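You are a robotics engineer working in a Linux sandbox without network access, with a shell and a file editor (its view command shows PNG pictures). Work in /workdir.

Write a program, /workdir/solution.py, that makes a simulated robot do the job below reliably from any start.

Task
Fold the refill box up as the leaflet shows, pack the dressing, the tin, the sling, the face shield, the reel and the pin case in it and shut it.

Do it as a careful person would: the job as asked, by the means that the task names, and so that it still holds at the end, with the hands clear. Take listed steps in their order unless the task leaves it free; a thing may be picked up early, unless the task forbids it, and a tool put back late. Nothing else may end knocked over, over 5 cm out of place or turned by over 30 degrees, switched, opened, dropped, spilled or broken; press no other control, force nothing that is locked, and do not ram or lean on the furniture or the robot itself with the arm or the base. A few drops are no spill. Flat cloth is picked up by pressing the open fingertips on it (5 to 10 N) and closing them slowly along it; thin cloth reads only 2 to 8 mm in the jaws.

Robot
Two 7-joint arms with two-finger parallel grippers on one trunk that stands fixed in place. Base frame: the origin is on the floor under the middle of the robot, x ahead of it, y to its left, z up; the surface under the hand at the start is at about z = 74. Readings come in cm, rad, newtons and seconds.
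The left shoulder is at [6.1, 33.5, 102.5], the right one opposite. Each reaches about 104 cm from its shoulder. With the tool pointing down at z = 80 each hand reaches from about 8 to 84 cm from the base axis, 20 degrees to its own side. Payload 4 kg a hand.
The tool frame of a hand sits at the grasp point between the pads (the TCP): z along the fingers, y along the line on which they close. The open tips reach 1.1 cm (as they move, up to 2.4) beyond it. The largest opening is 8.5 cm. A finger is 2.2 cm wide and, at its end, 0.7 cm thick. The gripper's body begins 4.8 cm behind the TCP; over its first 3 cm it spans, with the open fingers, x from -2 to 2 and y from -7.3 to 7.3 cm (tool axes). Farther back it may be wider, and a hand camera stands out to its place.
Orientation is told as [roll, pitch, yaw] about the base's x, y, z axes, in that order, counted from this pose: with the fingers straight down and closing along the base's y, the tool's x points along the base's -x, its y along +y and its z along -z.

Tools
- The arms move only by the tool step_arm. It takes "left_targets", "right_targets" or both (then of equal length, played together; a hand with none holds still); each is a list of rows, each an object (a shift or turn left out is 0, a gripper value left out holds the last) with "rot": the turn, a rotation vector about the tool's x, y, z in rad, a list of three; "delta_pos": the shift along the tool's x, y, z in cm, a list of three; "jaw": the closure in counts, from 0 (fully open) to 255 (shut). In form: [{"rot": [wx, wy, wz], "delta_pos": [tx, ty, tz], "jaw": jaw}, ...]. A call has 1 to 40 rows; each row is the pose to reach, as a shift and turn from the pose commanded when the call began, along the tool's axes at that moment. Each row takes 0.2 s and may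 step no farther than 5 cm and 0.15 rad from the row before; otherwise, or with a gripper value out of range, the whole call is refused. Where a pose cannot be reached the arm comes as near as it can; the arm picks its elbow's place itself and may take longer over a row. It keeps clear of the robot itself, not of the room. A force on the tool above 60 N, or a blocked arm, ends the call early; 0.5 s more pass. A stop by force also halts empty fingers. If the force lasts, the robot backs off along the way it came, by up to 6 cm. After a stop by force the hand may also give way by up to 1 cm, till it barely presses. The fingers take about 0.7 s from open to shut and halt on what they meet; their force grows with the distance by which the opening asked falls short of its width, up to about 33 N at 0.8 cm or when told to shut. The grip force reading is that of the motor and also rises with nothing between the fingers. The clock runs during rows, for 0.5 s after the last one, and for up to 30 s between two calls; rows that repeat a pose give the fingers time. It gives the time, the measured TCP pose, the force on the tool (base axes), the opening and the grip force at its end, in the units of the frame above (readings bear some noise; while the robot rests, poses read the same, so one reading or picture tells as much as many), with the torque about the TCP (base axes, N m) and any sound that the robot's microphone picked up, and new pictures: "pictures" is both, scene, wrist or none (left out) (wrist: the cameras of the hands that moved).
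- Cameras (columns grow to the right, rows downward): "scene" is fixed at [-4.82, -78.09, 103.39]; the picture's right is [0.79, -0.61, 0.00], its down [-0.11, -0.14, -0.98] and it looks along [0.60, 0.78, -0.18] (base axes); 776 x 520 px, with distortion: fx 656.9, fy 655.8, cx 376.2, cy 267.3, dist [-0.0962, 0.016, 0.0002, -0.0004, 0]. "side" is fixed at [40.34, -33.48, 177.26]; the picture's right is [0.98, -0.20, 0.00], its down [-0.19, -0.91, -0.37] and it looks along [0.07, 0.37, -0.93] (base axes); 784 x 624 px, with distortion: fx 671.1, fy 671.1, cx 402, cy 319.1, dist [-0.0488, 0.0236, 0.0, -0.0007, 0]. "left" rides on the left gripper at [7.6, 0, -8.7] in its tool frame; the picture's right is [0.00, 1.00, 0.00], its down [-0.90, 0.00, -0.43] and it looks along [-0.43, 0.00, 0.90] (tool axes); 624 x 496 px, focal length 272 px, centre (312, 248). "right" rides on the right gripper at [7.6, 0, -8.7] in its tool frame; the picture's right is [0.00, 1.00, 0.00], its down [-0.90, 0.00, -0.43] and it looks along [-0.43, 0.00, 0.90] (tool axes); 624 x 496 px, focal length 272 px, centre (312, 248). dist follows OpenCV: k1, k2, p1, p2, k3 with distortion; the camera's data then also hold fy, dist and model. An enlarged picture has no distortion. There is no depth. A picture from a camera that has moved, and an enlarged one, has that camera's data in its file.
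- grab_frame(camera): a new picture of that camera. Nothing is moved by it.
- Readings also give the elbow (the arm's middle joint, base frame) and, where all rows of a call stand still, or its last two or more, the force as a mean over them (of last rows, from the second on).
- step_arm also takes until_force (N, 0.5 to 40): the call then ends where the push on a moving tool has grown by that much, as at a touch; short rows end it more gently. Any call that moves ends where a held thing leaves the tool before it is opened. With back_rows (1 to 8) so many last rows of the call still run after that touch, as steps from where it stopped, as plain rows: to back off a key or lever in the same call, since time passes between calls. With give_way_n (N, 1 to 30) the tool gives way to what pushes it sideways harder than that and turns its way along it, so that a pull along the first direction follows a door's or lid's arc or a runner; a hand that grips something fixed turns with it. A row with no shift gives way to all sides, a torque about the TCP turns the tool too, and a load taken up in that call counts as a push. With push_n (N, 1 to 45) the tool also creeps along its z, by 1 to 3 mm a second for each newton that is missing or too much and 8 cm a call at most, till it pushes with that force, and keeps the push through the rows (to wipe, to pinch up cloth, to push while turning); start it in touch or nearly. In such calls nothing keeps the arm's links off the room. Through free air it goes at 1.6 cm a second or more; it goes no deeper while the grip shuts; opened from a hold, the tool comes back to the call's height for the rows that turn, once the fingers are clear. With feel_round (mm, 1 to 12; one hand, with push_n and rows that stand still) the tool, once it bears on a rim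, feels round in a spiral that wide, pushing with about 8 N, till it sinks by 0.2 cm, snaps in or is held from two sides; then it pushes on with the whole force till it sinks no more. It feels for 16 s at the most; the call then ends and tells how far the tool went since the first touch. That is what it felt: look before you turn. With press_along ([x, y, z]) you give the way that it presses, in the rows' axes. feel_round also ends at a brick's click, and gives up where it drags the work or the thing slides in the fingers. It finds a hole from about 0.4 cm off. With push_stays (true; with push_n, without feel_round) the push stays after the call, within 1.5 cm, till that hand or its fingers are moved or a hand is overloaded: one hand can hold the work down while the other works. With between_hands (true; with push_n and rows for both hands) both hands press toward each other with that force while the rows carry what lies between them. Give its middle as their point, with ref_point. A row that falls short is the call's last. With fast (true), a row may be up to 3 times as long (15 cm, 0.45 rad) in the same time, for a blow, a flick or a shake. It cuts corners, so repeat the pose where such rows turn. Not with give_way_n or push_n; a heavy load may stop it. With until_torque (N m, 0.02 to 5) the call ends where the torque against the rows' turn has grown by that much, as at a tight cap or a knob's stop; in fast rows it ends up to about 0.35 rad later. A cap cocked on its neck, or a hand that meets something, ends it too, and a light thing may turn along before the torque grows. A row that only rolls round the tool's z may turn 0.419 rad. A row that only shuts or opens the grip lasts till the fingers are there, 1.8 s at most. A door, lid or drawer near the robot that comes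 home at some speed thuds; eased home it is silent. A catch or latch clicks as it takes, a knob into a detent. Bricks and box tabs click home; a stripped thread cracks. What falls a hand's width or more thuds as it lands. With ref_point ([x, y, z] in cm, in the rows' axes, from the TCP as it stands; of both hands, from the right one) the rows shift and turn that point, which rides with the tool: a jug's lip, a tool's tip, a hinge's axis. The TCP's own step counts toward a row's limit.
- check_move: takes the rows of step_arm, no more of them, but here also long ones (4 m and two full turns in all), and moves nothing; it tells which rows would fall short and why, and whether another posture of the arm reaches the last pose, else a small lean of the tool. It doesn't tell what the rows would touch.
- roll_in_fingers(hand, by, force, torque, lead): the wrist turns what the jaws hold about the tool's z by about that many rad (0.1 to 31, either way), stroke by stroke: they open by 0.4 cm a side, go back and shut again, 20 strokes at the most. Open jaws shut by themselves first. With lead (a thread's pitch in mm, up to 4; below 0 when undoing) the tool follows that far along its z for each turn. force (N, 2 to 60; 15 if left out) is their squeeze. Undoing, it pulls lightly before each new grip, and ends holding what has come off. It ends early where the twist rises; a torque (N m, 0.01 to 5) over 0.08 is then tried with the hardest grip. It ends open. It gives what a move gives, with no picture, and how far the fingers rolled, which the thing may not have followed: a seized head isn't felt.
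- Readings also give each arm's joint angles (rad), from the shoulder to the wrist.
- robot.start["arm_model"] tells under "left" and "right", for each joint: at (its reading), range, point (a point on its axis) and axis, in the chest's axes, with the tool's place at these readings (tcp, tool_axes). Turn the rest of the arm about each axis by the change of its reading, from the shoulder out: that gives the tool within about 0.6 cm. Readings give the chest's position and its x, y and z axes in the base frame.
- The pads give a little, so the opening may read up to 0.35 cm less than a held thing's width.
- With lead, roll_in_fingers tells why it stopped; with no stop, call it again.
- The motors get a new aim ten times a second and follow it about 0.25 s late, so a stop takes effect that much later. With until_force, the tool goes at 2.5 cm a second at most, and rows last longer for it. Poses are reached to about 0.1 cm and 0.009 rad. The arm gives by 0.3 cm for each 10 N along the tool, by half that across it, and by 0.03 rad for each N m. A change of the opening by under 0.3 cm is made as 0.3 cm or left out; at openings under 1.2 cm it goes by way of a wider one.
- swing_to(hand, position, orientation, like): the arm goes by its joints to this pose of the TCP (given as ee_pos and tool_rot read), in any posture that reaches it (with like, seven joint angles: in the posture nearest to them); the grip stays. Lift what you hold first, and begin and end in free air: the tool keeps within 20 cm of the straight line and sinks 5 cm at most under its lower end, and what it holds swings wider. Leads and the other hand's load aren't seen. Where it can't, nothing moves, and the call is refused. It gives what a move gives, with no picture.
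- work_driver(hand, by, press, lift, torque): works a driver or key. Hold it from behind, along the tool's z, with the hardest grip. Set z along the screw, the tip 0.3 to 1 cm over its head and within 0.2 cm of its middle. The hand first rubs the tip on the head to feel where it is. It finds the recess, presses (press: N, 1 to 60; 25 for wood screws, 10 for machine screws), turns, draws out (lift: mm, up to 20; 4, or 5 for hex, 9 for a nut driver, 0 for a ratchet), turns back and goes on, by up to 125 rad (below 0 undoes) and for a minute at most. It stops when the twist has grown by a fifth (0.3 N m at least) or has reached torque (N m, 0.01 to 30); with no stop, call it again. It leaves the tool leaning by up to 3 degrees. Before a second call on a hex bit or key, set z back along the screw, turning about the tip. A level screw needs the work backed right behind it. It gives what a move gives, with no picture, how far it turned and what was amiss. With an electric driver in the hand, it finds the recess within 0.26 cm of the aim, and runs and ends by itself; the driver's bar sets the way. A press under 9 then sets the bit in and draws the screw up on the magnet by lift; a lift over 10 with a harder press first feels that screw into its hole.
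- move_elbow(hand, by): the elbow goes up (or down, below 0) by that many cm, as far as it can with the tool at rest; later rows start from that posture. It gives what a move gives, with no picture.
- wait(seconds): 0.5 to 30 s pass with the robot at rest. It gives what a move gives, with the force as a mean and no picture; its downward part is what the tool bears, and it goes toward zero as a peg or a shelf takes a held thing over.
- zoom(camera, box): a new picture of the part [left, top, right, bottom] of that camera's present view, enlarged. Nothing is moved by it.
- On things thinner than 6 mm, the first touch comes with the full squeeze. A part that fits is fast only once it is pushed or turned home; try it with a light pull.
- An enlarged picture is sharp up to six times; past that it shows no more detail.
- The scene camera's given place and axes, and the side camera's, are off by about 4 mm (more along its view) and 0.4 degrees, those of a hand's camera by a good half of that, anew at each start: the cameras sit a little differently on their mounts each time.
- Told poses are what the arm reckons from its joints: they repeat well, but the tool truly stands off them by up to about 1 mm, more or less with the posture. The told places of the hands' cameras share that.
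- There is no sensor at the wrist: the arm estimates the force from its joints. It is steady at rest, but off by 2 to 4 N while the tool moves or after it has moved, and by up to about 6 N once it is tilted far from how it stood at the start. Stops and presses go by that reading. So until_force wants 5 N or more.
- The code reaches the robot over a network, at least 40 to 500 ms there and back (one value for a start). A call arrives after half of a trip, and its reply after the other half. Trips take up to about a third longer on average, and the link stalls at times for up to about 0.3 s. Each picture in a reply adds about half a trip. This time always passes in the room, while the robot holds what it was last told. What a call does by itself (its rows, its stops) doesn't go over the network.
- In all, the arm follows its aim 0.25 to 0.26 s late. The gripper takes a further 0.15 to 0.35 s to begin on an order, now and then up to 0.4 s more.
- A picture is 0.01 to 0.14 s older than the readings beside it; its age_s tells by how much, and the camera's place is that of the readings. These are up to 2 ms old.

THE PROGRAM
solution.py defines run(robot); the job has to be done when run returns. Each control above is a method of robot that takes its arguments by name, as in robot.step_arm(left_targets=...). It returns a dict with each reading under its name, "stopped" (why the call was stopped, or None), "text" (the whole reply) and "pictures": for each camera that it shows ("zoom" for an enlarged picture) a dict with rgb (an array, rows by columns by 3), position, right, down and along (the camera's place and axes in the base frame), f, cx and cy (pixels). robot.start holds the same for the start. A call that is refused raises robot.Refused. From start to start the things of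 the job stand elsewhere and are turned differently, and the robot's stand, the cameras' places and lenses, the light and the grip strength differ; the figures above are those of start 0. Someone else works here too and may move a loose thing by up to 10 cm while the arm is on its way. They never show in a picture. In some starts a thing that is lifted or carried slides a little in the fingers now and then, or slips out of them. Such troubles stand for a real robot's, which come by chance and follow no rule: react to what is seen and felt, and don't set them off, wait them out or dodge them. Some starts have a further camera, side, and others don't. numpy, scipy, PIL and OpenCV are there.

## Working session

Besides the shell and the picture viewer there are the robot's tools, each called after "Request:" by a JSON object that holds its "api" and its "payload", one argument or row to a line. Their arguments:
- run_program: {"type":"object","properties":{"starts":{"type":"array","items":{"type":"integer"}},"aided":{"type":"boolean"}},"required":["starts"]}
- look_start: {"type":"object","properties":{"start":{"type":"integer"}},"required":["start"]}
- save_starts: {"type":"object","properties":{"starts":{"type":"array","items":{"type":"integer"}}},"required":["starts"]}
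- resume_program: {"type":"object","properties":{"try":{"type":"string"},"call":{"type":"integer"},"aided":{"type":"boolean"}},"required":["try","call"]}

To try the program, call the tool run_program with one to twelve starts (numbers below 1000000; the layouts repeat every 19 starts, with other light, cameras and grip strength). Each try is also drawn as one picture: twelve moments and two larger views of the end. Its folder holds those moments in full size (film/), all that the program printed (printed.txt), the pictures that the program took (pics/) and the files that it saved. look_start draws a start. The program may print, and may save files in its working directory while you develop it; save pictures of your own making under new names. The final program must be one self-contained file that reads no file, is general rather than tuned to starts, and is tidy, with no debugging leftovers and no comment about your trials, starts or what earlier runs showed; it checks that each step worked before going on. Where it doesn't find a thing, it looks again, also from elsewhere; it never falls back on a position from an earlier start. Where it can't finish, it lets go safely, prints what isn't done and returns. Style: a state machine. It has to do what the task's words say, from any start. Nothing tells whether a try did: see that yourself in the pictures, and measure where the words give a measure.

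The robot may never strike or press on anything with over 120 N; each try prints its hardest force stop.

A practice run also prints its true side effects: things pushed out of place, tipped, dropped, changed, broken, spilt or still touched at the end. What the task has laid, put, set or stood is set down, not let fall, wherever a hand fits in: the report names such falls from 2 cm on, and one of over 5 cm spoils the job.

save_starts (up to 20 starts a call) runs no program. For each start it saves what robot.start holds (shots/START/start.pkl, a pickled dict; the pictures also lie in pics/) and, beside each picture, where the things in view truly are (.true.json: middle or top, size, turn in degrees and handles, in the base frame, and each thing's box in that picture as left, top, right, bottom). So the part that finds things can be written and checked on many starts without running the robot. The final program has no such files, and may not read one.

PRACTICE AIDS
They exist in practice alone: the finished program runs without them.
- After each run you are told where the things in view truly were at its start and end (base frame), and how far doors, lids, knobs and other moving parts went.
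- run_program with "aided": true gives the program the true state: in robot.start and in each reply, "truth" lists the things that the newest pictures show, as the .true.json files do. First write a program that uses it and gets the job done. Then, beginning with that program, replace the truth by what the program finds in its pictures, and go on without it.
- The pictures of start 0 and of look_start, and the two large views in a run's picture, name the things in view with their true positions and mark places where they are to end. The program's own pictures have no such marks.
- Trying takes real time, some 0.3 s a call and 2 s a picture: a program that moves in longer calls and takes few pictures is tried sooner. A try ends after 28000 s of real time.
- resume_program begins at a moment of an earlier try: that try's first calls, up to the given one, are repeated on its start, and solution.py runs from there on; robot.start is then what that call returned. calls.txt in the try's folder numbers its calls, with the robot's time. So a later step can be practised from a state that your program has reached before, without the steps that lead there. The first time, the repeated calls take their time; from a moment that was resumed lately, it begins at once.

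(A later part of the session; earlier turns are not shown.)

Request:
{"api": "run_program", "payload": {
  "starts": [215,234,253,217,236,221,240,218],
  "aided": true
}}

```text
start 215: the program ran to its end; ended at 792 s after 430 calls; force stops 0; side effects: none; picture: runs/083_start215/film.png
truly, at the start (base frame, cm): refill box middle [59.9, 40.0, 74.1], turned 1.0 degrees; dressing middle [43.3, -9.2, 75.3], turned 142.0 degrees; refill box inside top [59.9, 40.2, 74.3], turned 1.0 degrees; tin middle [50.4, -15.2, 75.3], turned 135.0 degrees; sling middle [48.8, -2.6, 75.4], turned 145.0 degrees; face shield middle [54.3, 4.0, 75.3], turned 137.0 degrees; reel middle [56.0, -8.7, 75.2], turned 138.0 degrees; pin case middle [61.5, -2.1, 75.2], turned 141.0 degrees; refill tray middle [52.4, -5.6, 74.6], turned 140.0 degrees; refill box left front ear middle [47.1, 29.5, 74.1], turned to -0.0 degrees (shut 90.0, open 0.0); refill box left side middle [46.8, 39.8, 74.1], turned to 0.0 degrees (shut 90.0, open 0.0); refill box front wall middle [60.2, 29.9, 74.1], turned to -0.0 degrees (shut 90.0, open 0.0); refill box wall top middle [60.2, 27.1, 74.1], turned to -0.0 degrees (shut 90.0, open 0.0); refill box inner wall middle [60.3, 24.4, 74.1], turned to -0.0 degrees (shut 90.0, open 0.0); refill box left back ear middle [46.6, 49.8, 74.1], turned to 0.0 degrees (shut 90.0, open 0.0); refill box back wall middle [59.7, 50.2, 74.1], turned to -0.0 degrees (shut 90.0, open 0.0)
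truly, at the end (base frame, cm): refill box middle [54.7, 21.4, 74.1], turned -2.0 degrees; dressing middle [48.7, 19.1, 75.2], turned 178.0 degrees; tin middle [56.6, 18.6, 75.2], turned 179.0 degrees; sling middle [60.9, 24.8, 75.3], turned 178.0 degrees; face shield middle [54.6, 24.5, 75.2], turned 179.0 degrees; reel middle [62.1, 18.5, 75.1], turned 137.0 degrees; pin case middle [48.6, 25.2, 75.1], turned 178.0 degrees; refill tray middle [52.4, -5.6, 74.6], turned 140.0 degrees; refill box left back ear middle [47.0, 29.0, 76.6], turned to 89.5 degrees (shut 90.0, open 0.0); refill box left front ear middle [46.8, 14.3, 76.6], turned to 89.6 degrees (shut 90.0, open 0.0); refill box wall top middle [54.5, 14.0, 79.1], turned to 87.5 degrees (shut 90.0, open 0.0); refill box front wall middle [54.5, 13.7, 76.6], turned to 89.4 degrees (shut 90.0, open 0.0); refill box back wall middle [55.0, 29.2, 76.6], turned to 87.5 degrees (shut 90.0, open 0.0); refill box inner wall middle [54.5, 14.4, 76.7], turned to 91.7 degrees (shut 90.0, open 0.0); refill box lid flap middle [54.6, 14.9, 76.9], turned to 86.7 degrees (shut 90.0, open 0.0); refill box left lid wing middle [44.7, 22.1, 77.1], turned to 93.6 degrees (shut 90.0, open 0.0)
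truly, parts that move: refill box left front ear turns from 90 (shut) to 0 (open) degrees: -0 at the start, -0 to 172 on the way, 89.6 at the end; refill box left side turns from 90 (shut) to 0 (open) degrees: 0 at the start, 0 to 92 on the way, 89.3 at the end; refill box front wall turns from 90 (shut) to 0 (open) degrees: -0 at the start, -0 to 90.6 on the way, 89.4 at the end; refill box wall top turns from 90 (shut) to 0 (open) degrees: -0 at the start, -0 to 89.6 on the way, 87.5 at the end; refill box inner wall turns from 90 (shut) to 0 (open) degrees: -0 at the start, -0 to 154.5 on the way, 91.7 at the end; refill box left back ear turns from 90 (shut) to 0 (open) degrees: 0 at the start, 0 to 172 on the way, 89.5 at the end; refill box back wall turns from 90 (shut) to 0 (open) degrees: -0 at the start, -0.1 to 90.5 on the way, 87.5 at the end; refill box right front ear turns from 90 (shut) to 0 (open) degrees: -0 at the start, -0 to 172 on the way, 89.6 at the end
crease_inner_wall: the inner wall stands at 20 degrees

start 234: the program ran to its end; ended at 990 s after 447 calls; force stops 0; side effects: none; picture: runs/083_start234/film.png
truly, at the start (base frame, cm): refill box middle [59.9, 40.1, 74.1], turned 1.0 degrees; dressing middle [43.3, -9.2, 75.3], turned 142.0 degrees; refill box inside top [59.9, 40.2, 74.3], turned 1.0 degrees; tin middle [50.5, -15.2, 75.3], turned 135.0 degrees; sling middle [48.8, -2.6, 75.4], turned 145.0 degrees; face shield middle [54.3, 4.0, 75.3], turned 137.0 degrees; reel middle [56.0, -8.6, 75.2], turned 138.0 degrees; pin case middle [61.5, -2.0, 75.2], turned 141.0 degrees; refill tray middle [52.4, -5.6, 74.6], turned 140.0 degrees; refill box left front ear middle [47.1, 29.5, 74.1],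 turned to -0.0 degrees (shut 90.0, open 0.0); refill box left side middle [46.8, 39.8, 74.1], turned to 0.0 degrees (shut 90.0, open 0.0); refill box front wall middle [60.2, 29.9, 74.1], turned to -0.0 degrees (shut 90.0, open 0.0); refill box wall top middle [60.2, 27.2, 74.1], turned to -0.0 degrees (shut 90.0, open 0.0); refill box inner wall middle [60.3, 24.4, 74.1], turned to -0.0 degrees (shut 90.0, open 0.0); refill box left back ear middle [46.6, 49.8, 74.1], turned to 0.0 degrees (shut 90.0, open 0.0); refill box back wall middle [59.7, 50.2, 74.1], turned to -0.0 degrees (shut 90.0, open 0.0)
truly, at the end (base frame, cm): refill box middle [54.8, 21.7, 74.1], turned -1.0 degrees; dressing middle [48.8, 19.5, 75.2], turned 179.0 degrees; tin middle [56.2, 19.0, 75.2], turned 180.0 degrees; sling middle [60.9, 25.1, 75.3], turned 179.0 degrees; face shield middle [54.5, 24.9, 75.2], turned 179.0 degrees; reel middle [62.0, 19.1, 75.1], turned 137.0 degrees; pin case middle [48.5, 25.5, 75.1], turned 179.0 degrees; refill tray middle [52.4, -5.6, 74.6], turned 140.0 degrees; refill box left back ear middle [47.0, 29.2, 76.6], turned to 89.6 degrees (shut 90.0, open 0.0); refill box left front ear middle [46.9, 14.5, 76.6], turned to 89.6 degrees (shut 90.0, open 0.0); refill box wall top middle [54.7, 14.4, 79.1], turned to 86.2 degrees (shut 90.0, open 0.0); refill box back wall middle [55.0, 29.5, 76.6], turned to 87.5 degrees (shut 90.0, open 0.0); refill box front wall middle [54.7, 14.0, 76.6], turned to 89.4 degrees (shut 90.0, open 0.0); refill box inner wall middle [54.7, 14.7, 76.7], turned to 92.9 degrees (shut 90.0, open 0.0); refill box lid flap middle [54.7, 15.2, 76.8], turned to 86.2 degrees (shut 90.0, open 0.0); refill box left lid wing middle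 [44.8, 22.3, 77.1], turned to 94.2 degrees (shut 90.0, open 0.0)
truly, parts that move: refill box left front ear turns from 90 (shut) to 0 (open) degrees: -0 at the start, -0 to 172 on the way, 89.6 at the end; refill box left side turns from 90 (shut) to 0 (open) degrees: 0 at the start, 0 to 92 on the way, 89.4 at the end; refill box front wall turns from 90 (shut) to 0 (open) degrees: -0 at the start, -0 to 90.6 on the way, 89.4 at the end; refill box wall top turns from 90 (shut) to 0 (open) degrees: -0 at the start, -0 to 89.5 on the way, 86.2 at the end; refill box inner wall turns from 90 (shut) to 0 (open) degrees: -0 at the start, -0 to 154.5 on the way, 92.9 at the end; refill box left back ear turns from 90 (shut) to 0 (open) degrees: 0 at the start, 0 to 172 on the way, 89.6 at the end; refill box back wall turns from 90 (shut) to 0 (open) degrees: -0 at the start, -0.1 to 90.5 on the way, 87.5 at the end; refill box right front ear turns from 90 (shut) to 0 (open) degrees: -0 at the start, -0 to 172 on the way, 89.6 at the end
check_lid: the lid is not shut
check_lid: the lid is not shut
check_lid: the lid is not shut
check_lid: the lid is not shut
check_lid: the lid is not shut
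check_lid: the lid is not shut

start 253: the program ran to its end; ended at 819 s after 412 calls; force stops 0; side effects: none; picture: runs/083_start253/film.png
truly, at the start (base frame, cm): refill box middle [59.9, 40.0, 74.1], turned 1.0 degrees; dressing middle [43.3, -9.2, 75.3], turned 142.0 degrees; refill box inside top [59.9, 40.2, 74.3], turned 1.0 degrees; tin middle [50.4, -15.2, 75.3], turned 135.0 degrees; sling middle [48.8, -2.6, 75.4], turned 145.0 degrees; face shield middle [54.3, 4.0, 75.3], turned 137.0 degrees; reel middle [56.0, -8.7, 75.2], turned 138.0 degrees; pin case middle [61.5, -2.1, 75.2], turned 141.0 degrees; refill tray middle [52.4, -5.6, 74.6], turned 140.0 degrees; refill box left front ear middle [47.1, 29.5, 74.1], turned to -0.0 degrees (shut 90.0, open 0.0); refill box wall top middle [60.2, 27.1, 74.1], turned to -0.0 degrees (shut 90.0, open 0.0); refill box inner wall middle [60.3, 24.4, 74.1], turned to -0.0 degrees (shut 90.0, open 0.0); refill box front wall middle [60.2, 29.9, 74.1], turned to -0.0 degrees (shut 90.0, open 0.0); refill box left side middle [46.8, 39.8, 74.1], turned to 0.0 degrees (shut 90.0, open 0.0); refill box left back ear middle [46.6, 49.8, 74.1], turned to 0.0 degrees (shut 90.0, open 0.0); refill box right front ear middle [73.3, 30.1, 74.1], turned to -0.0 degrees (shut 90.0, open 0.0)
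truly, at the end (base frame, cm): refill box middle [56.7, 21.1, 74.1], turned 0.0 degrees; dressing middle [50.8, 18.7, 75.2], turned 179.0 degrees; tin middle [58.1, 18.5, 75.2], turned -179.0 degrees; sling middle [62.7, 24.6, 75.3], turned -180.0 degrees; face shield middle [56.5, 24.4, 75.2], turned 180.0 degrees; reel middle [63.8, 18.6, 75.1], turned 137.0 degrees; pin case middle [50.3, 24.9, 75.1], turned -180.0 degrees; refill tray middle [52.4, -5.6, 74.6], turned 140.0 degrees; refill box left front ear middle [49.0, 13.8, 76.6], turned to 89.6 degrees (shut 90.0, open 0.0); refill box left back ear middle [48.8, 28.4, 76.6], turned to 89.5 degrees (shut 90.0, open 0.0); refill box wall top middle [56.7, 13.8, 79.1], turned to 87.9 degrees (shut 90.0, open 0.0); refill box front wall middle [56.7, 13.4, 76.6], turned to 89.4 degrees (shut 90.0, open 0.0); refill box back wall middle [56.7, 28.9, 76.6], turned to 87.5 degrees (shut 90.0, open 0.0); refill box inner wall middle [56.7, 14.1, 76.7], turned to 91.3 degrees (shut 90.0, open 0.0); refill box lid flap middle [56.7, 14.6, 76.7], turned to 85.9 degrees (shut 90.0, open 0.0); refill box left lid wing middle [46.6, 21.5, 77.0], turned to 93.8 degrees (shut 90.0, open 0.0)
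truly, parts that move: refill box left front ear turns from 90 (shut) to 0 (open) degrees: -0 at the start, -0 to 172 on the way, 89.6 at the end; refill box wall top turns from 90 (shut) to 0 (open) degrees: -0 at the start, -0 to 90.2 on the way, 87.9 at the end; refill box inner wall turns from 90 (shut) to 0 (open) degrees: -0 at the start, -0 to 154.5 on the way, 91.3 at the end; refill box front wall turns from 90 (shut) to 0 (open) degrees: -0 at the start, -0 to 90.7 on the way, 89.4 at the end; refill box left side turns from 90 (shut) to 0 (open) degrees: 0 at the start, 0 to 92 on the way, 89.4 at the end; refill box left back ear turns from 90 (shut) to 0 (open) degrees: 0 at the start, 0 to 172 on the way, 89.5 at the end; refill box right front ear turns from 90 (shut) to 0 (open) degrees: -0 at the start, -0 to 172 on the way, 89.6 at the end; refill box right side turns from 90 (shut) to 0 (open) degrees: 0 at the start, 0 to 92 on the way, 89.4 at the end
raise_near_side: no free way for the right hand

start 217: the program ran to its end; ended at 709 s after 392 calls; force stops 0; side effects: none; picture: runs/083_start217/film.png
truly, at the start (base frame, cm): refill box middle [65.3, 18.0, 74.1], turned -20.0 degrees; dressing middle [74.8, -18.3, 75.3], turned -61.0 degrees; refill box inside top [65.3, 18.2, 74.3], turned -20.0 degrees; tin middle [70.5, -9.9, 75.3], turned -68.0 degrees; sling middle [67.1, -22.2, 75.4], turned -58.0 degrees; face shield middle [59.5, -26.1, 75.3], turned -66.0 degrees; reel middle [62.9, -13.8, 75.2], turned -65.0 degrees; pin case middle [55.2, -17.7, 75.2], turned -62.0 degrees; refill tray middle [65.0, -18.0, 74.6], turned -63.0 degrees; refill box left front ear middle [49.4, 12.9, 74.1], turned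 to -0.0 degrees (shut 90.0, open 0.0); refill box left side middle [53.0, 22.6, 74.1], turned to 0.0 degrees (shut 90.0, open 0.0); refill box wall top middle [60.8, 5.9, 74.1], turned to -0.0 degrees (shut 90.0, open 0.0); refill box front wall middle [61.8, 8.5, 74.1], turned to -0.0 degrees (shut 90.0, open 0.0); refill box inner wall middle [59.9, 3.3, 74.1], turned to -0.0 degrees (shut 90.0, open 0.0); refill box left back ear middle [56.5, 32.0, 74.1], turned to 0.0 degrees (shut 90.0, open 0.0); refill box back wall middle [68.8, 27.5, 74.1], turned to -0.0 degrees (shut 90.0, open 0.0)
truly, at the end (base frame, cm): refill box middle [56.6, 12.0, 74.1], turned 0.0 degrees; dressing middle [50.6, 9.7, 75.2], turned 0.0 degrees; refill box inside top [56.6, 12.2, 74.3], turned 0.0 degrees; tin middle [57.9, 9.3, 75.2], turned 0.0 degrees; sling middle [62.7, 15.6, 75.3], turned 0.0 degrees; face shield middle [56.4, 15.3, 75.2], turned 0.0 degrees; reel middle [63.8, 9.5, 75.1], turned -65.0 degrees; pin case middle [50.2, 15.7, 75.1], turned 0.0 degrees; refill box left front ear middle [48.8, 4.6, 76.6], turned to 89.6 degrees (shut 90.0, open 0.0); refill box left back ear middle [48.6, 19.3, 76.6], turned to 89.5 degrees (shut 90.0, open 0.0); refill box wall top middle [56.6, 4.6, 79.1], turned to 87.3 degrees (shut 90.0, open 0.0); refill box front wall middle [56.6, 4.3, 76.6], turned to 89.4 degrees (shut 90.0, open 0.0); refill box back wall middle [56.5, 19.8, 76.6], turned to 87.5 degrees (shut 90.0, open 0.0); refill box inner wall middle [56.6, 5.0, 76.7], turned to 91.9 degrees (shut 90.0, open 0.0); refill box lid flap middle [56.6, 5.5, 76.8], turned to 86.1 degrees (shut 90.0, open 0.0); refill tray middle [65.0, -18.0, 74.6], turned -63.0 degrees
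truly, parts that move: refill box left front ear turns from 90 (shut) to 0 (open) degrees: -0 at the start, -0 to 172 on the way, 89.6 at the end; refill box left side turns from 90 (shut) to 0 (open) degrees: 0 at the start, 0 to 92 on the way, 89.1 at the end; refill box wall top turns from 90 (shut) to 0 (open) degrees: -0 at the start, -0 to 89.5 on the way, 87.3 at the end; refill box front wall turns from 90 (shut) to 0 (open) degrees: -0 at the start, -0 to 90.6 on the way, 89.4 at the end; refill box inner wall turns from 90 (shut) to 0 (open) degrees: -0 at the start, -0 to 154.6 on the way, 91.9 at the end; refill box left back ear turns from 90 (shut) to 0 (open) degrees: 0 at the start, 0 to 172 on the way, 89.5 at the end; refill box back wall turns from 90 (shut) to 0 (open) degrees: -0 at the start, -0.1 to 90.5 on the way, 87.5 at the end; refill box right lid wing turns from 90 (shut) to 0 (open) degrees: 0 at the start, 0 to 172 on the way, 93.4 at the end
pick: the sling is not between the fingers

start 236: the program ran to its end; ended at 808 s after 392 calls; force stops 0; side effects: none; picture: runs/083_start236/film.png
truly, at the start (base frame, cm): refill box middle [65.3, 18.0, 74.1], turned -20.0 degrees; dressing middle [74.8, -18.3, 75.3], turned -61.0 degrees; refill box inside top [65.3, 18.2, 74.3], turned -20.0 degrees; tin middle [70.5, -9.9, 75.3], turned -68.0 degrees; sling middle [67.1, -22.2, 75.4], turned -58.0 degrees; face shield middle [59.5, -26.1, 75.3], turned -66.0 degrees; reel middle [62.9, -13.8, 75.2], turned -65.0 degrees; pin case middle [55.2, -17.7, 75.2], turned -62.0 degrees; refill box left front ear middle [49.4, 12.9, 74.1], turned to -0.0 degrees (shut 90.0, open 0.0); refill tray middle [65.0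, -18.0, 74.6], turned -63.0 degrees; refill box left side middle [53.0, 22.5, 74.1], turned to 0.0 degrees (shut 90.0, open 0.0); refill box left back ear middle [56.5, 32.0, 74.1], turned to 0.0 degrees (shut 90.0, open 0.0); refill box front wall middle [61.8, 8.5, 74.1], turned to -0.0 degrees (shut 90.0, open 0.0); refill box wall top middle [60.8, 5.9, 74.1], turned to -0.0 degrees (shut 90.0, open 0.0); refill box inner wall middle [59.9, 3.3, 74.1], turned to -0.0 degrees (shut 90.0, open 0.0); refill box back wall middle [68.8, 27.5, 74.1], turned to -0.0 degrees (shut 90.0, open 0.0)
truly, at the end (base frame, cm): refill box middle [56.4, 12.4, 74.1], turned 0.0 degrees; dressing middle [50.3, 10.0, 75.2], turned 0.0 degrees; refill box inside top [56.4, 12.5, 74.3], turned 0.0 degrees; tin middle [57.6, 9.5, 75.2], turned 1.0 degrees; sling middle [62.5, 15.8, 75.3], turned -1.0 degrees; face shield middle [55.9, 15.3, 75.2], turned 0.0 degrees; reel middle [64.0, 9.9, 75.1], turned -65.0 degrees; pin case middle [49.8, 16.1, 75.1], turned 1.0 degrees; refill box left front ear middle [48.7, 5.0, 76.6], turned to 89.6 degrees (shut 90.0, open 0.0); refill box left back ear middle [48.5, 19.7, 76.6], turned to 89.5 degrees (shut 90.0, open 0.0); refill box wall top middle [56.4, 5.0, 79.1], turned to 86.7 degrees (shut 90.0, open 0.0); refill box front wall middle [56.4, 4.7, 76.6], turned to 89.5 degrees (shut 90.0, open 0.0); refill box back wall middle [56.4, 20.1, 76.6], turned to 87.5 degrees (shut 90.0, open 0.0); refill box inner wall middle [56.4, 5.3, 76.7], turned to 93.4 degrees (shut 90.0, open 0.0); refill box lid flap middle [56.4, 5.8, 76.8], turned to 85.1 degrees (shut 90.0, open 0.0); refill tray middle [65.0, -18.0, 74.6], turned -63.0 degrees
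truly, parts that move: refill box left front ear turns from 90 (shut) to 0 (open) degrees: -0 at the start, -0 to 172 on the way, 89.6 at the end; refill box left side turns from 90 (shut) to 0 (open) degrees: 0 at the start, 0 to 92 on the way, 89 at the end; refill box left back ear turns from 90 (shut) to 0 (open) degrees: 0 at the start, 0 to 172 on the way, 89.5 at the end; refill box front wall turns from 90 (shut) to 0 (open) degrees: -0 at the start, -0 to 90.7 on the way, 89.5 at the end; refill box wall top turns from 90 (shut) to 0 (open) degrees: -0 at the start, -0 to 89.7 on the way, 86.7 at the end; refill box inner wall turns from 90 (shut) to 0 (open) degrees: -0 at the start, -0 to 154.6 on the way, 93.4 at the end; refill box back wall turns from 90 (shut) to 0 (open) degrees: -0 at the start, -0.1 to 90.5 on the way, 87.5 at the end; refill box right lid wing turns from 90 (shut) to 0 (open) degrees: 0 at the start, 0 to 172 on the way, 94.2 at the end
pick: the pin case is not between the fingers

start 221: the program ran to its end; ended at 650 s after 354 calls; force stops 0; side effects: none; picture: runs/083_start221/film.png
truly, at the start (base frame, cm): refill box middle [55.8, 21.2, 74.1], turned 19.0 degrees; dressing middle [65.6, -25.7, 75.3], turned -107.0 degrees; refill box inside top [55.7, 21.4, 74.3], turned 19.0 degrees; tin middle [68.7, -16.8, 75.3], turned -114.0 degrees; sling middle [57.4, -22.9, 75.4], turned -104.0 degrees; face shield middle [49.3, -20.0, 75.3], turned -112.0 degrees; reel middle [60.5, -14.0, 75.2], turned -111.0 degrees; pin case middle [52.4, -11.1, 75.2], turned -108.0 degrees; refill box left side middle [43.4, 17.0, 74.1], turned to 0.0 degrees (shut 90.0, open 0.0); refill box back wall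 middle [52.5, 30.8, 74.1], turned to -0.0 degrees (shut 90.0, open 0.0); refill box left back ear middle [40.1, 26.5, 74.1], turned to 0.0 degrees (shut 90.0, open 0.0); refill box front wall middle [59.0, 11.6, 74.1], turned to -0.0 degrees (shut 90.0, open 0.0); refill box left front ear middle [46.7, 7.3, 74.1], turned to -0.0 degrees (shut 90.0, open 0.0); refill box wall top middle [59.9, 9.0, 74.1], turned to -0.0 degrees (shut 90.0, open 0.0); refill box inner wall middle [60.8, 6.4, 74.1], turned to -0.0 degrees (shut 90.0, open 0.0); refill tray middle [59.0, -18.4, 74.6], turned -109.0 degrees
truly, at the end (base frame, cm): refill box middle [49.8, 12.2, 74.1], turned 1.0 degrees; dressing middle [44.2, 9.5, 75.2], turned -178.0 degrees; refill box inside top [49.8, 12.4, 74.3], turned 1.0 degrees; tin middle [51.0, 9.4, 75.2], turned -179.0 degrees; sling middle [56.0, 15.7, 75.3], turned -178.0 degrees; face shield middle [49.5, 15.4, 75.2], turned -179.0 degrees; reel middle [57.2, 9.7, 75.1], turned -111.0 degrees; pin case middle [43.2, 15.7, 75.1], turned -179.0 degrees; refill box wall top middle [50.0, 4.9, 79.1], turned to 86.4 degrees (shut 90.0, open 0.0); refill box left front ear middle [42.2, 4.7, 76.6], turned to 89.6 degrees (shut 90.0, open 0.0); refill tray middle [59.0, -18.4, 74.6], turned -109.0 degrees; refill box left back ear middle [41.8, 19.4, 76.6], turned to 89.6 degrees (shut 90.0, open 0.0); refill box front wall middle [50.0, 4.5, 76.6], turned to 89.4 degrees (shut 90.0, open 0.0); refill box back wall middle [49.7, 20.0, 76.6], turned to 87.5 degrees (shut 90.0, open 0.0); refill box inner wall middle [50.0, 5.2, 76.7], turned to 92.8 degrees (shut 90.0, open 0.0); refill box lid flap middle [50.0, 5.7, 76.8], turned to 86.2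 degrees (shut 90.0, open 0.0)
truly, parts that move: refill box left side turns from 90 (shut) to 0 (open) degrees: 0 at the start, 0 to 92 on the way, 89 at the end; refill box back wall turns from 90 (shut) to 0 (open) degrees: -0 at the start, -0.1 to 90.5 on the way, 87.5 at the end; refill box left back ear turns from 90 (shut) to 0 (open) degrees: 0 at the start, 0 to 172 on the way, 89.6 at the end; refill box front wall turns from 90 (shut) to 0 (open) degrees: -0 at the start, -0 to 90.6 on the way, 89.4 at the end; refill box left front ear turns from 90 (shut) to 0 (open) degrees: -0 at the start, -0 to 172 on the way, 89.6 at the end; refill box wall top turns from 90 (shut) to 0 (open) degrees: -0 at the start, -0 to 89.5 on the way, 86.4 at the end; refill box inner wall turns from 90 (shut) to 0 (open) degrees: -0 at the start, -0 to 154.6 on the way, 92.8 at the end; refill box right side turns from 90 (shut) to 0 (open) degrees: 0 at the start, 0 to 92 on the way, 89.4 at the end

start 240: the program ran to its end; ended at 670 s after 362 calls; force stops 0; side effects: none; picture: runs/083_start240/film.png
truly, at the start (base frame, cm): refill box middle [55.8, 21.2, 74.1], turned 19.0 degrees; dressing middle [65.6, -25.7, 75.3], turned -107.0 degrees; refill box inside top [55.7, 21.4, 74.3], turned 19.0 degrees; tin middle [68.7, -16.8, 75.3], turned -114.0 degrees; sling middle [57.4, -22.9, 75.4], turned -104.0 degrees; face shield middle [49.3, -20.0, 75.3], turned -112.0 degrees; reel middle [60.5, -14.0, 75.2], turned -111.0 degrees; pin case middle [52.4, -11.1, 75.2], turned -108.0 degrees; refill box left side middle [43.4, 17.0, 74.1], turned to 0.0 degrees (shut 90.0, open 0.0); refill tray middle [59.0, -18.4, 74.6],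 turned -109.0 degrees; refill box left front ear middle [46.7, 7.3, 74.1], turned to -0.0 degrees (shut 90.0, open 0.0); refill box front wall middle [59.0, 11.6, 74.1], turned to -0.0 degrees (shut 90.0, open 0.0); refill box left back ear middle [40.1, 26.5, 74.1], turned to 0.0 degrees (shut 90.0, open 0.0); refill box wall top middle [59.9, 9.0, 74.1], turned to -0.0 degrees (shut 90.0, open 0.0); refill box inner wall middle [60.8, 6.4, 74.1], turned to -0.0 degrees (shut 90.0, open 0.0); refill box back wall middle [52.5, 30.8, 74.1], turned to -0.0 degrees (shut 90.0, open 0.0)
truly, at the end (base frame, cm): refill box middle [49.8, 12.2, 74.1], turned 0.0 degrees; dressing middle [44.0, 9.8, 75.2], turned -179.0 degrees; refill box inside top [49.8, 12.4, 74.3], turned 0.0 degrees; tin middle [51.1, 9.5, 75.2], turned -180.0 degrees; sling middle [55.7, 15.8, 75.3], turned 180.0 degrees; face shield middle [49.5, 15.6, 75.2], turned 179.0 degrees; reel middle [57.1, 9.8, 75.1], turned -111.0 degrees; pin case middle [43.0, 16.0, 75.1], turned -179.0 degrees; refill box wall top middle [49.8, 4.9, 79.1], turned to 87.5 degrees (shut 90.0, open 0.0); refill box left front ear middle [42.0, 4.9, 76.6], turned to 89.6 degrees (shut 90.0, open 0.0); refill tray middle [59.0, -18.4, 74.6], turned -109.0 degrees; refill box left back ear middle [41.8, 19.6, 76.6], turned to 89.5 degrees (shut 90.0, open 0.0); refill box front wall middle [49.8, 4.5, 76.6], turned to 89.4 degrees (shut 90.0, open 0.0); refill box back wall middle [49.7, 20.0, 76.6], turned to 87.5 degrees (shut 90.0, open 0.0); refill box inner wall middle [49.8, 5.2, 76.7], turned to 91.7 degrees (shut 90.0, open 0.0); refill box lid flap middle [49.8, 5.7, 76.8], turned to 86.1 degrees (shut 90.0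, open 0.0)
truly, parts that move: refill box left side turns from 90 (shut) to 0 (open) degrees: 0 at the start, 0 to 92 on the way, 89.1 at the end; refill box left front ear turns from 90 (shut) to 0 (open) degrees: -0 at the start, -0 to 172 on the way, 89.6 at the end; refill box front wall turns from 90 (shut) to 0 (open) degrees: -0 at the start, -0 to 90.6 on the way, 89.4 at the end; refill box left back ear turns from 90 (shut) to 0 (open) degrees: 0 at the start, 0 to 172 on the way, 89.5 at the end; refill box wall top turns from 90 (shut) to 0 (open) degrees: -0 at the start, -0 to 90.2 on the way, 87.5 at the end; refill box inner wall turns from 90 (shut) to 0 (open) degrees: -0 at the start, -0 to 154.7 on the way, 91.7 at the end; refill box back wall turns from 90 (shut) to 0 (open) degrees: -0 at the start, -0.1 to 90.5 on the way, 87.5 at the end; refill box right side turns from 90 (shut) to 0 (open) degrees: 0 at the start, 0 to 92 on the way, 89.3 at the end

start 218: the program ran to its end; ended at 734 s after 379 calls; force stops 0; side effects: none; picture: runs/083_start218/film.png
truly, at the start (base frame, cm): refill box middle [38.7, 14.6, 74.1], turned -48.0 degrees; dressing middle [52.9, -14.1, 75.3], turned -6.0 degrees; refill box inside top [38.9, 14.7, 74.3], turned -48.0 degrees; tin middle [43.6, -12.8, 75.3], turned -13.0 degrees; sling middle [51.7, -22.6, 75.4], turned -3.0 degrees; face shield middle [50.4, -31.2, 75.3], turned -11.0 degrees; reel middle [42.4, -21.3, 75.2], turned -10.0 degrees; pin case middle [41.1, -29.8, 75.2], turned -7.0 degrees; refill tray middle [47.0, -22.0, 74.6], turned -8.0 degrees; refill box right side middle [47.5, 4.8, 74.1], turned to 0.0 degrees (shut 90.0, open 0.0); refill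 box right back ear middle [55.0, 11.5, 74.1], turned to 0.0 degrees (shut 90.0, open 0.0); refill box back wall middle [46.3, 21.3, 74.1], turned to -0.0 degrees (shut 90.0, open 0.0); refill box right front ear middle [39.8, -2.0, 74.1], turned to -0.0 degrees (shut 90.0, open 0.0); refill box front wall middle [31.2, 7.8, 74.1], turned to -0.0 degrees (shut 90.0, open 0.0); refill box wall top middle [29.1, 6.0, 74.1], turned to -0.0 degrees (shut 90.0, open 0.0); refill box inner wall middle [27.1, 4.1, 74.1], turned to -0.0 degrees (shut 90.0, open 0.0)
truly, at the end (base frame, cm): refill box middle [48.0, 11.8, 74.1], turned -1.0 degrees; dressing middle [42.0, 9.6, 75.2], turned -1.0 degrees; refill box inside top [48.0, 12.0, 74.3], turned -1.0 degrees; tin middle [49.2, 9.0, 75.2], turned -1.0 degrees; sling middle [54.3, 15.1, 75.3], turned -1.0 degrees; face shield middle [47.7, 15.0, 75.2], turned -1.0 degrees; reel middle [55.0, 9.1, 75.1], turned -12.0 degrees; pin case middle [41.6, 15.5, 75.1], turned -1.0 degrees; refill tray middle [47.0, -22.0, 74.6], turned -8.0 degrees; refill box wall top middle [47.9, 4.5, 79.1], turned to 87.0 degrees (shut 90.0, open 0.0); refill box front wall middle [47.8, 4.1, 76.6], turned to 89.4 degrees (shut 90.0, open 0.0); refill box back wall middle [48.2, 19.6, 76.6], turned to 87.5 degrees (shut 90.0, open 0.0); refill box left back ear middle [40.3, 19.4, 76.6], turned to 89.6 degrees (shut 90.0, open 0.0); refill box left front ear middle [40.1, 4.7, 76.6], turned to 89.6 degrees (shut 90.0, open 0.0); refill box inner wall middle [47.9, 4.9, 76.7], turned to 92.2 degrees (shut 90.0, open 0.0); refill box lid flap middle [47.9, 5.3, 76.8], turned to 86.1 degrees (shut 90.0, open 0.0)
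truly, parts that move: refill box right side turns from 90 (shut) to 0 (open) degrees: 0 at the start, 0 to 92 on the way, 89.4 at the end; refill box right back ear turns from 90 (shut) to 0 (open) degrees: 0 at the start, 0 to 172 on the way, 89.6 at the end; refill box back wall turns from 90 (shut) to 0 (open) degrees: -0 at the start, -0.1 to 90.5 on the way, 87.5 at the end; refill box right front ear turns from 90 (shut) to 0 (open) degrees: -0 at the start, -0 to 172 on the way, 89.6 at the end; refill box front wall turns from 90 (shut) to 0 (open) degrees: -0 at the start, -0 to 90.7 on the way, 89.4 at the end; refill box wall top turns from 90 (shut) to 0 (open) degrees: -0 at the start, -0 to 90 on the way, 87 at the end; refill box inner wall turns from 90 (shut) to 0 (open) degrees: -0 at the start, -0 to 154.7 on the way, 92.2 at the end; refill box right lid wing turns from 90 (shut) to 0 (open) degrees: 0 at the start, 0 to 172 on the way, 93.7 at the end
```

```bash
cd /workdir; dev/g.sh 083 | grep -v STATE | cut -c1-170
```

```text
== runs/083_start215
[101] TROUBLE crease_inner_wall: the inner wall stands at 20 degrees 
== runs/083_start217
[280] TROUBLE pick: the sling is not between the fingers 
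== runs/083_start218
== runs/083_start221
== runs/083_start234
[260] LOOK [54.7 21.62 -0.31] err [-0. -0.48 -0.31] 1.00 647 back wall=36(-0) 
[396] LOOK [54.77 21.55 -1.] err [-0.03 -0.15 0.] 0.94 596 back wall=88(88) lid=40(93) 
[396] TROUBLE check_lid: the lid is not shut 
[405] LOOK [54.77 21.62 -0.94] err [-0.03 -0.08 0.06] 0.95 621 back wall=90(88) lid=30(93) 
[405] TROUBLE check_lid: the lid is not shut 
[411] LOOK [54.8 21.5 -1.19] err [-0. -0.2 -0.19] 1.00 1559 back wall=87(88) lid=90(93) flap=73(86) 
[413] LOOK [54.8 21.65 -1.19] err [-0. -0.05 -0.19] 0.94 590 back wall=90(88) lid=30(93) 
[413] TROUBLE check_lid: the lid is not shut 
[421] LOOK [54.8 21.65 -1.] err [-0. -0.05 0.] 0.95 614 back wall=90(88) lid=30(93) 
[421] TROUBLE check_lid: the lid is not shut 
[429] LOOK [54.8 21.57 -0.94] err [-0. -0.12 0.06] 0.95 631 back wall=90(88) lid=30(93) 
[429] TROUBLE check_lid: the lid is not shut 
[437] LOOK [54.77 21.6 -1.12] err [-0.03 -0.1 -0.12] 0.93 612 back wall=89(88) lid=37(93) 
[437] TROUBLE check_lid: the lid is not shut 
== runs/083_start236
[33] LOOK [55.47 15.47 0.56] err [-0.13 -0.53 0.56] 1.00 929 
[330] TROUBLE pick: the pin case is not between the fingers 
== runs/083_start240
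== runs/083_start253
[129] TROUBLE raise_near_side: no free way for the right hand 
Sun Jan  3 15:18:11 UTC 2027
```

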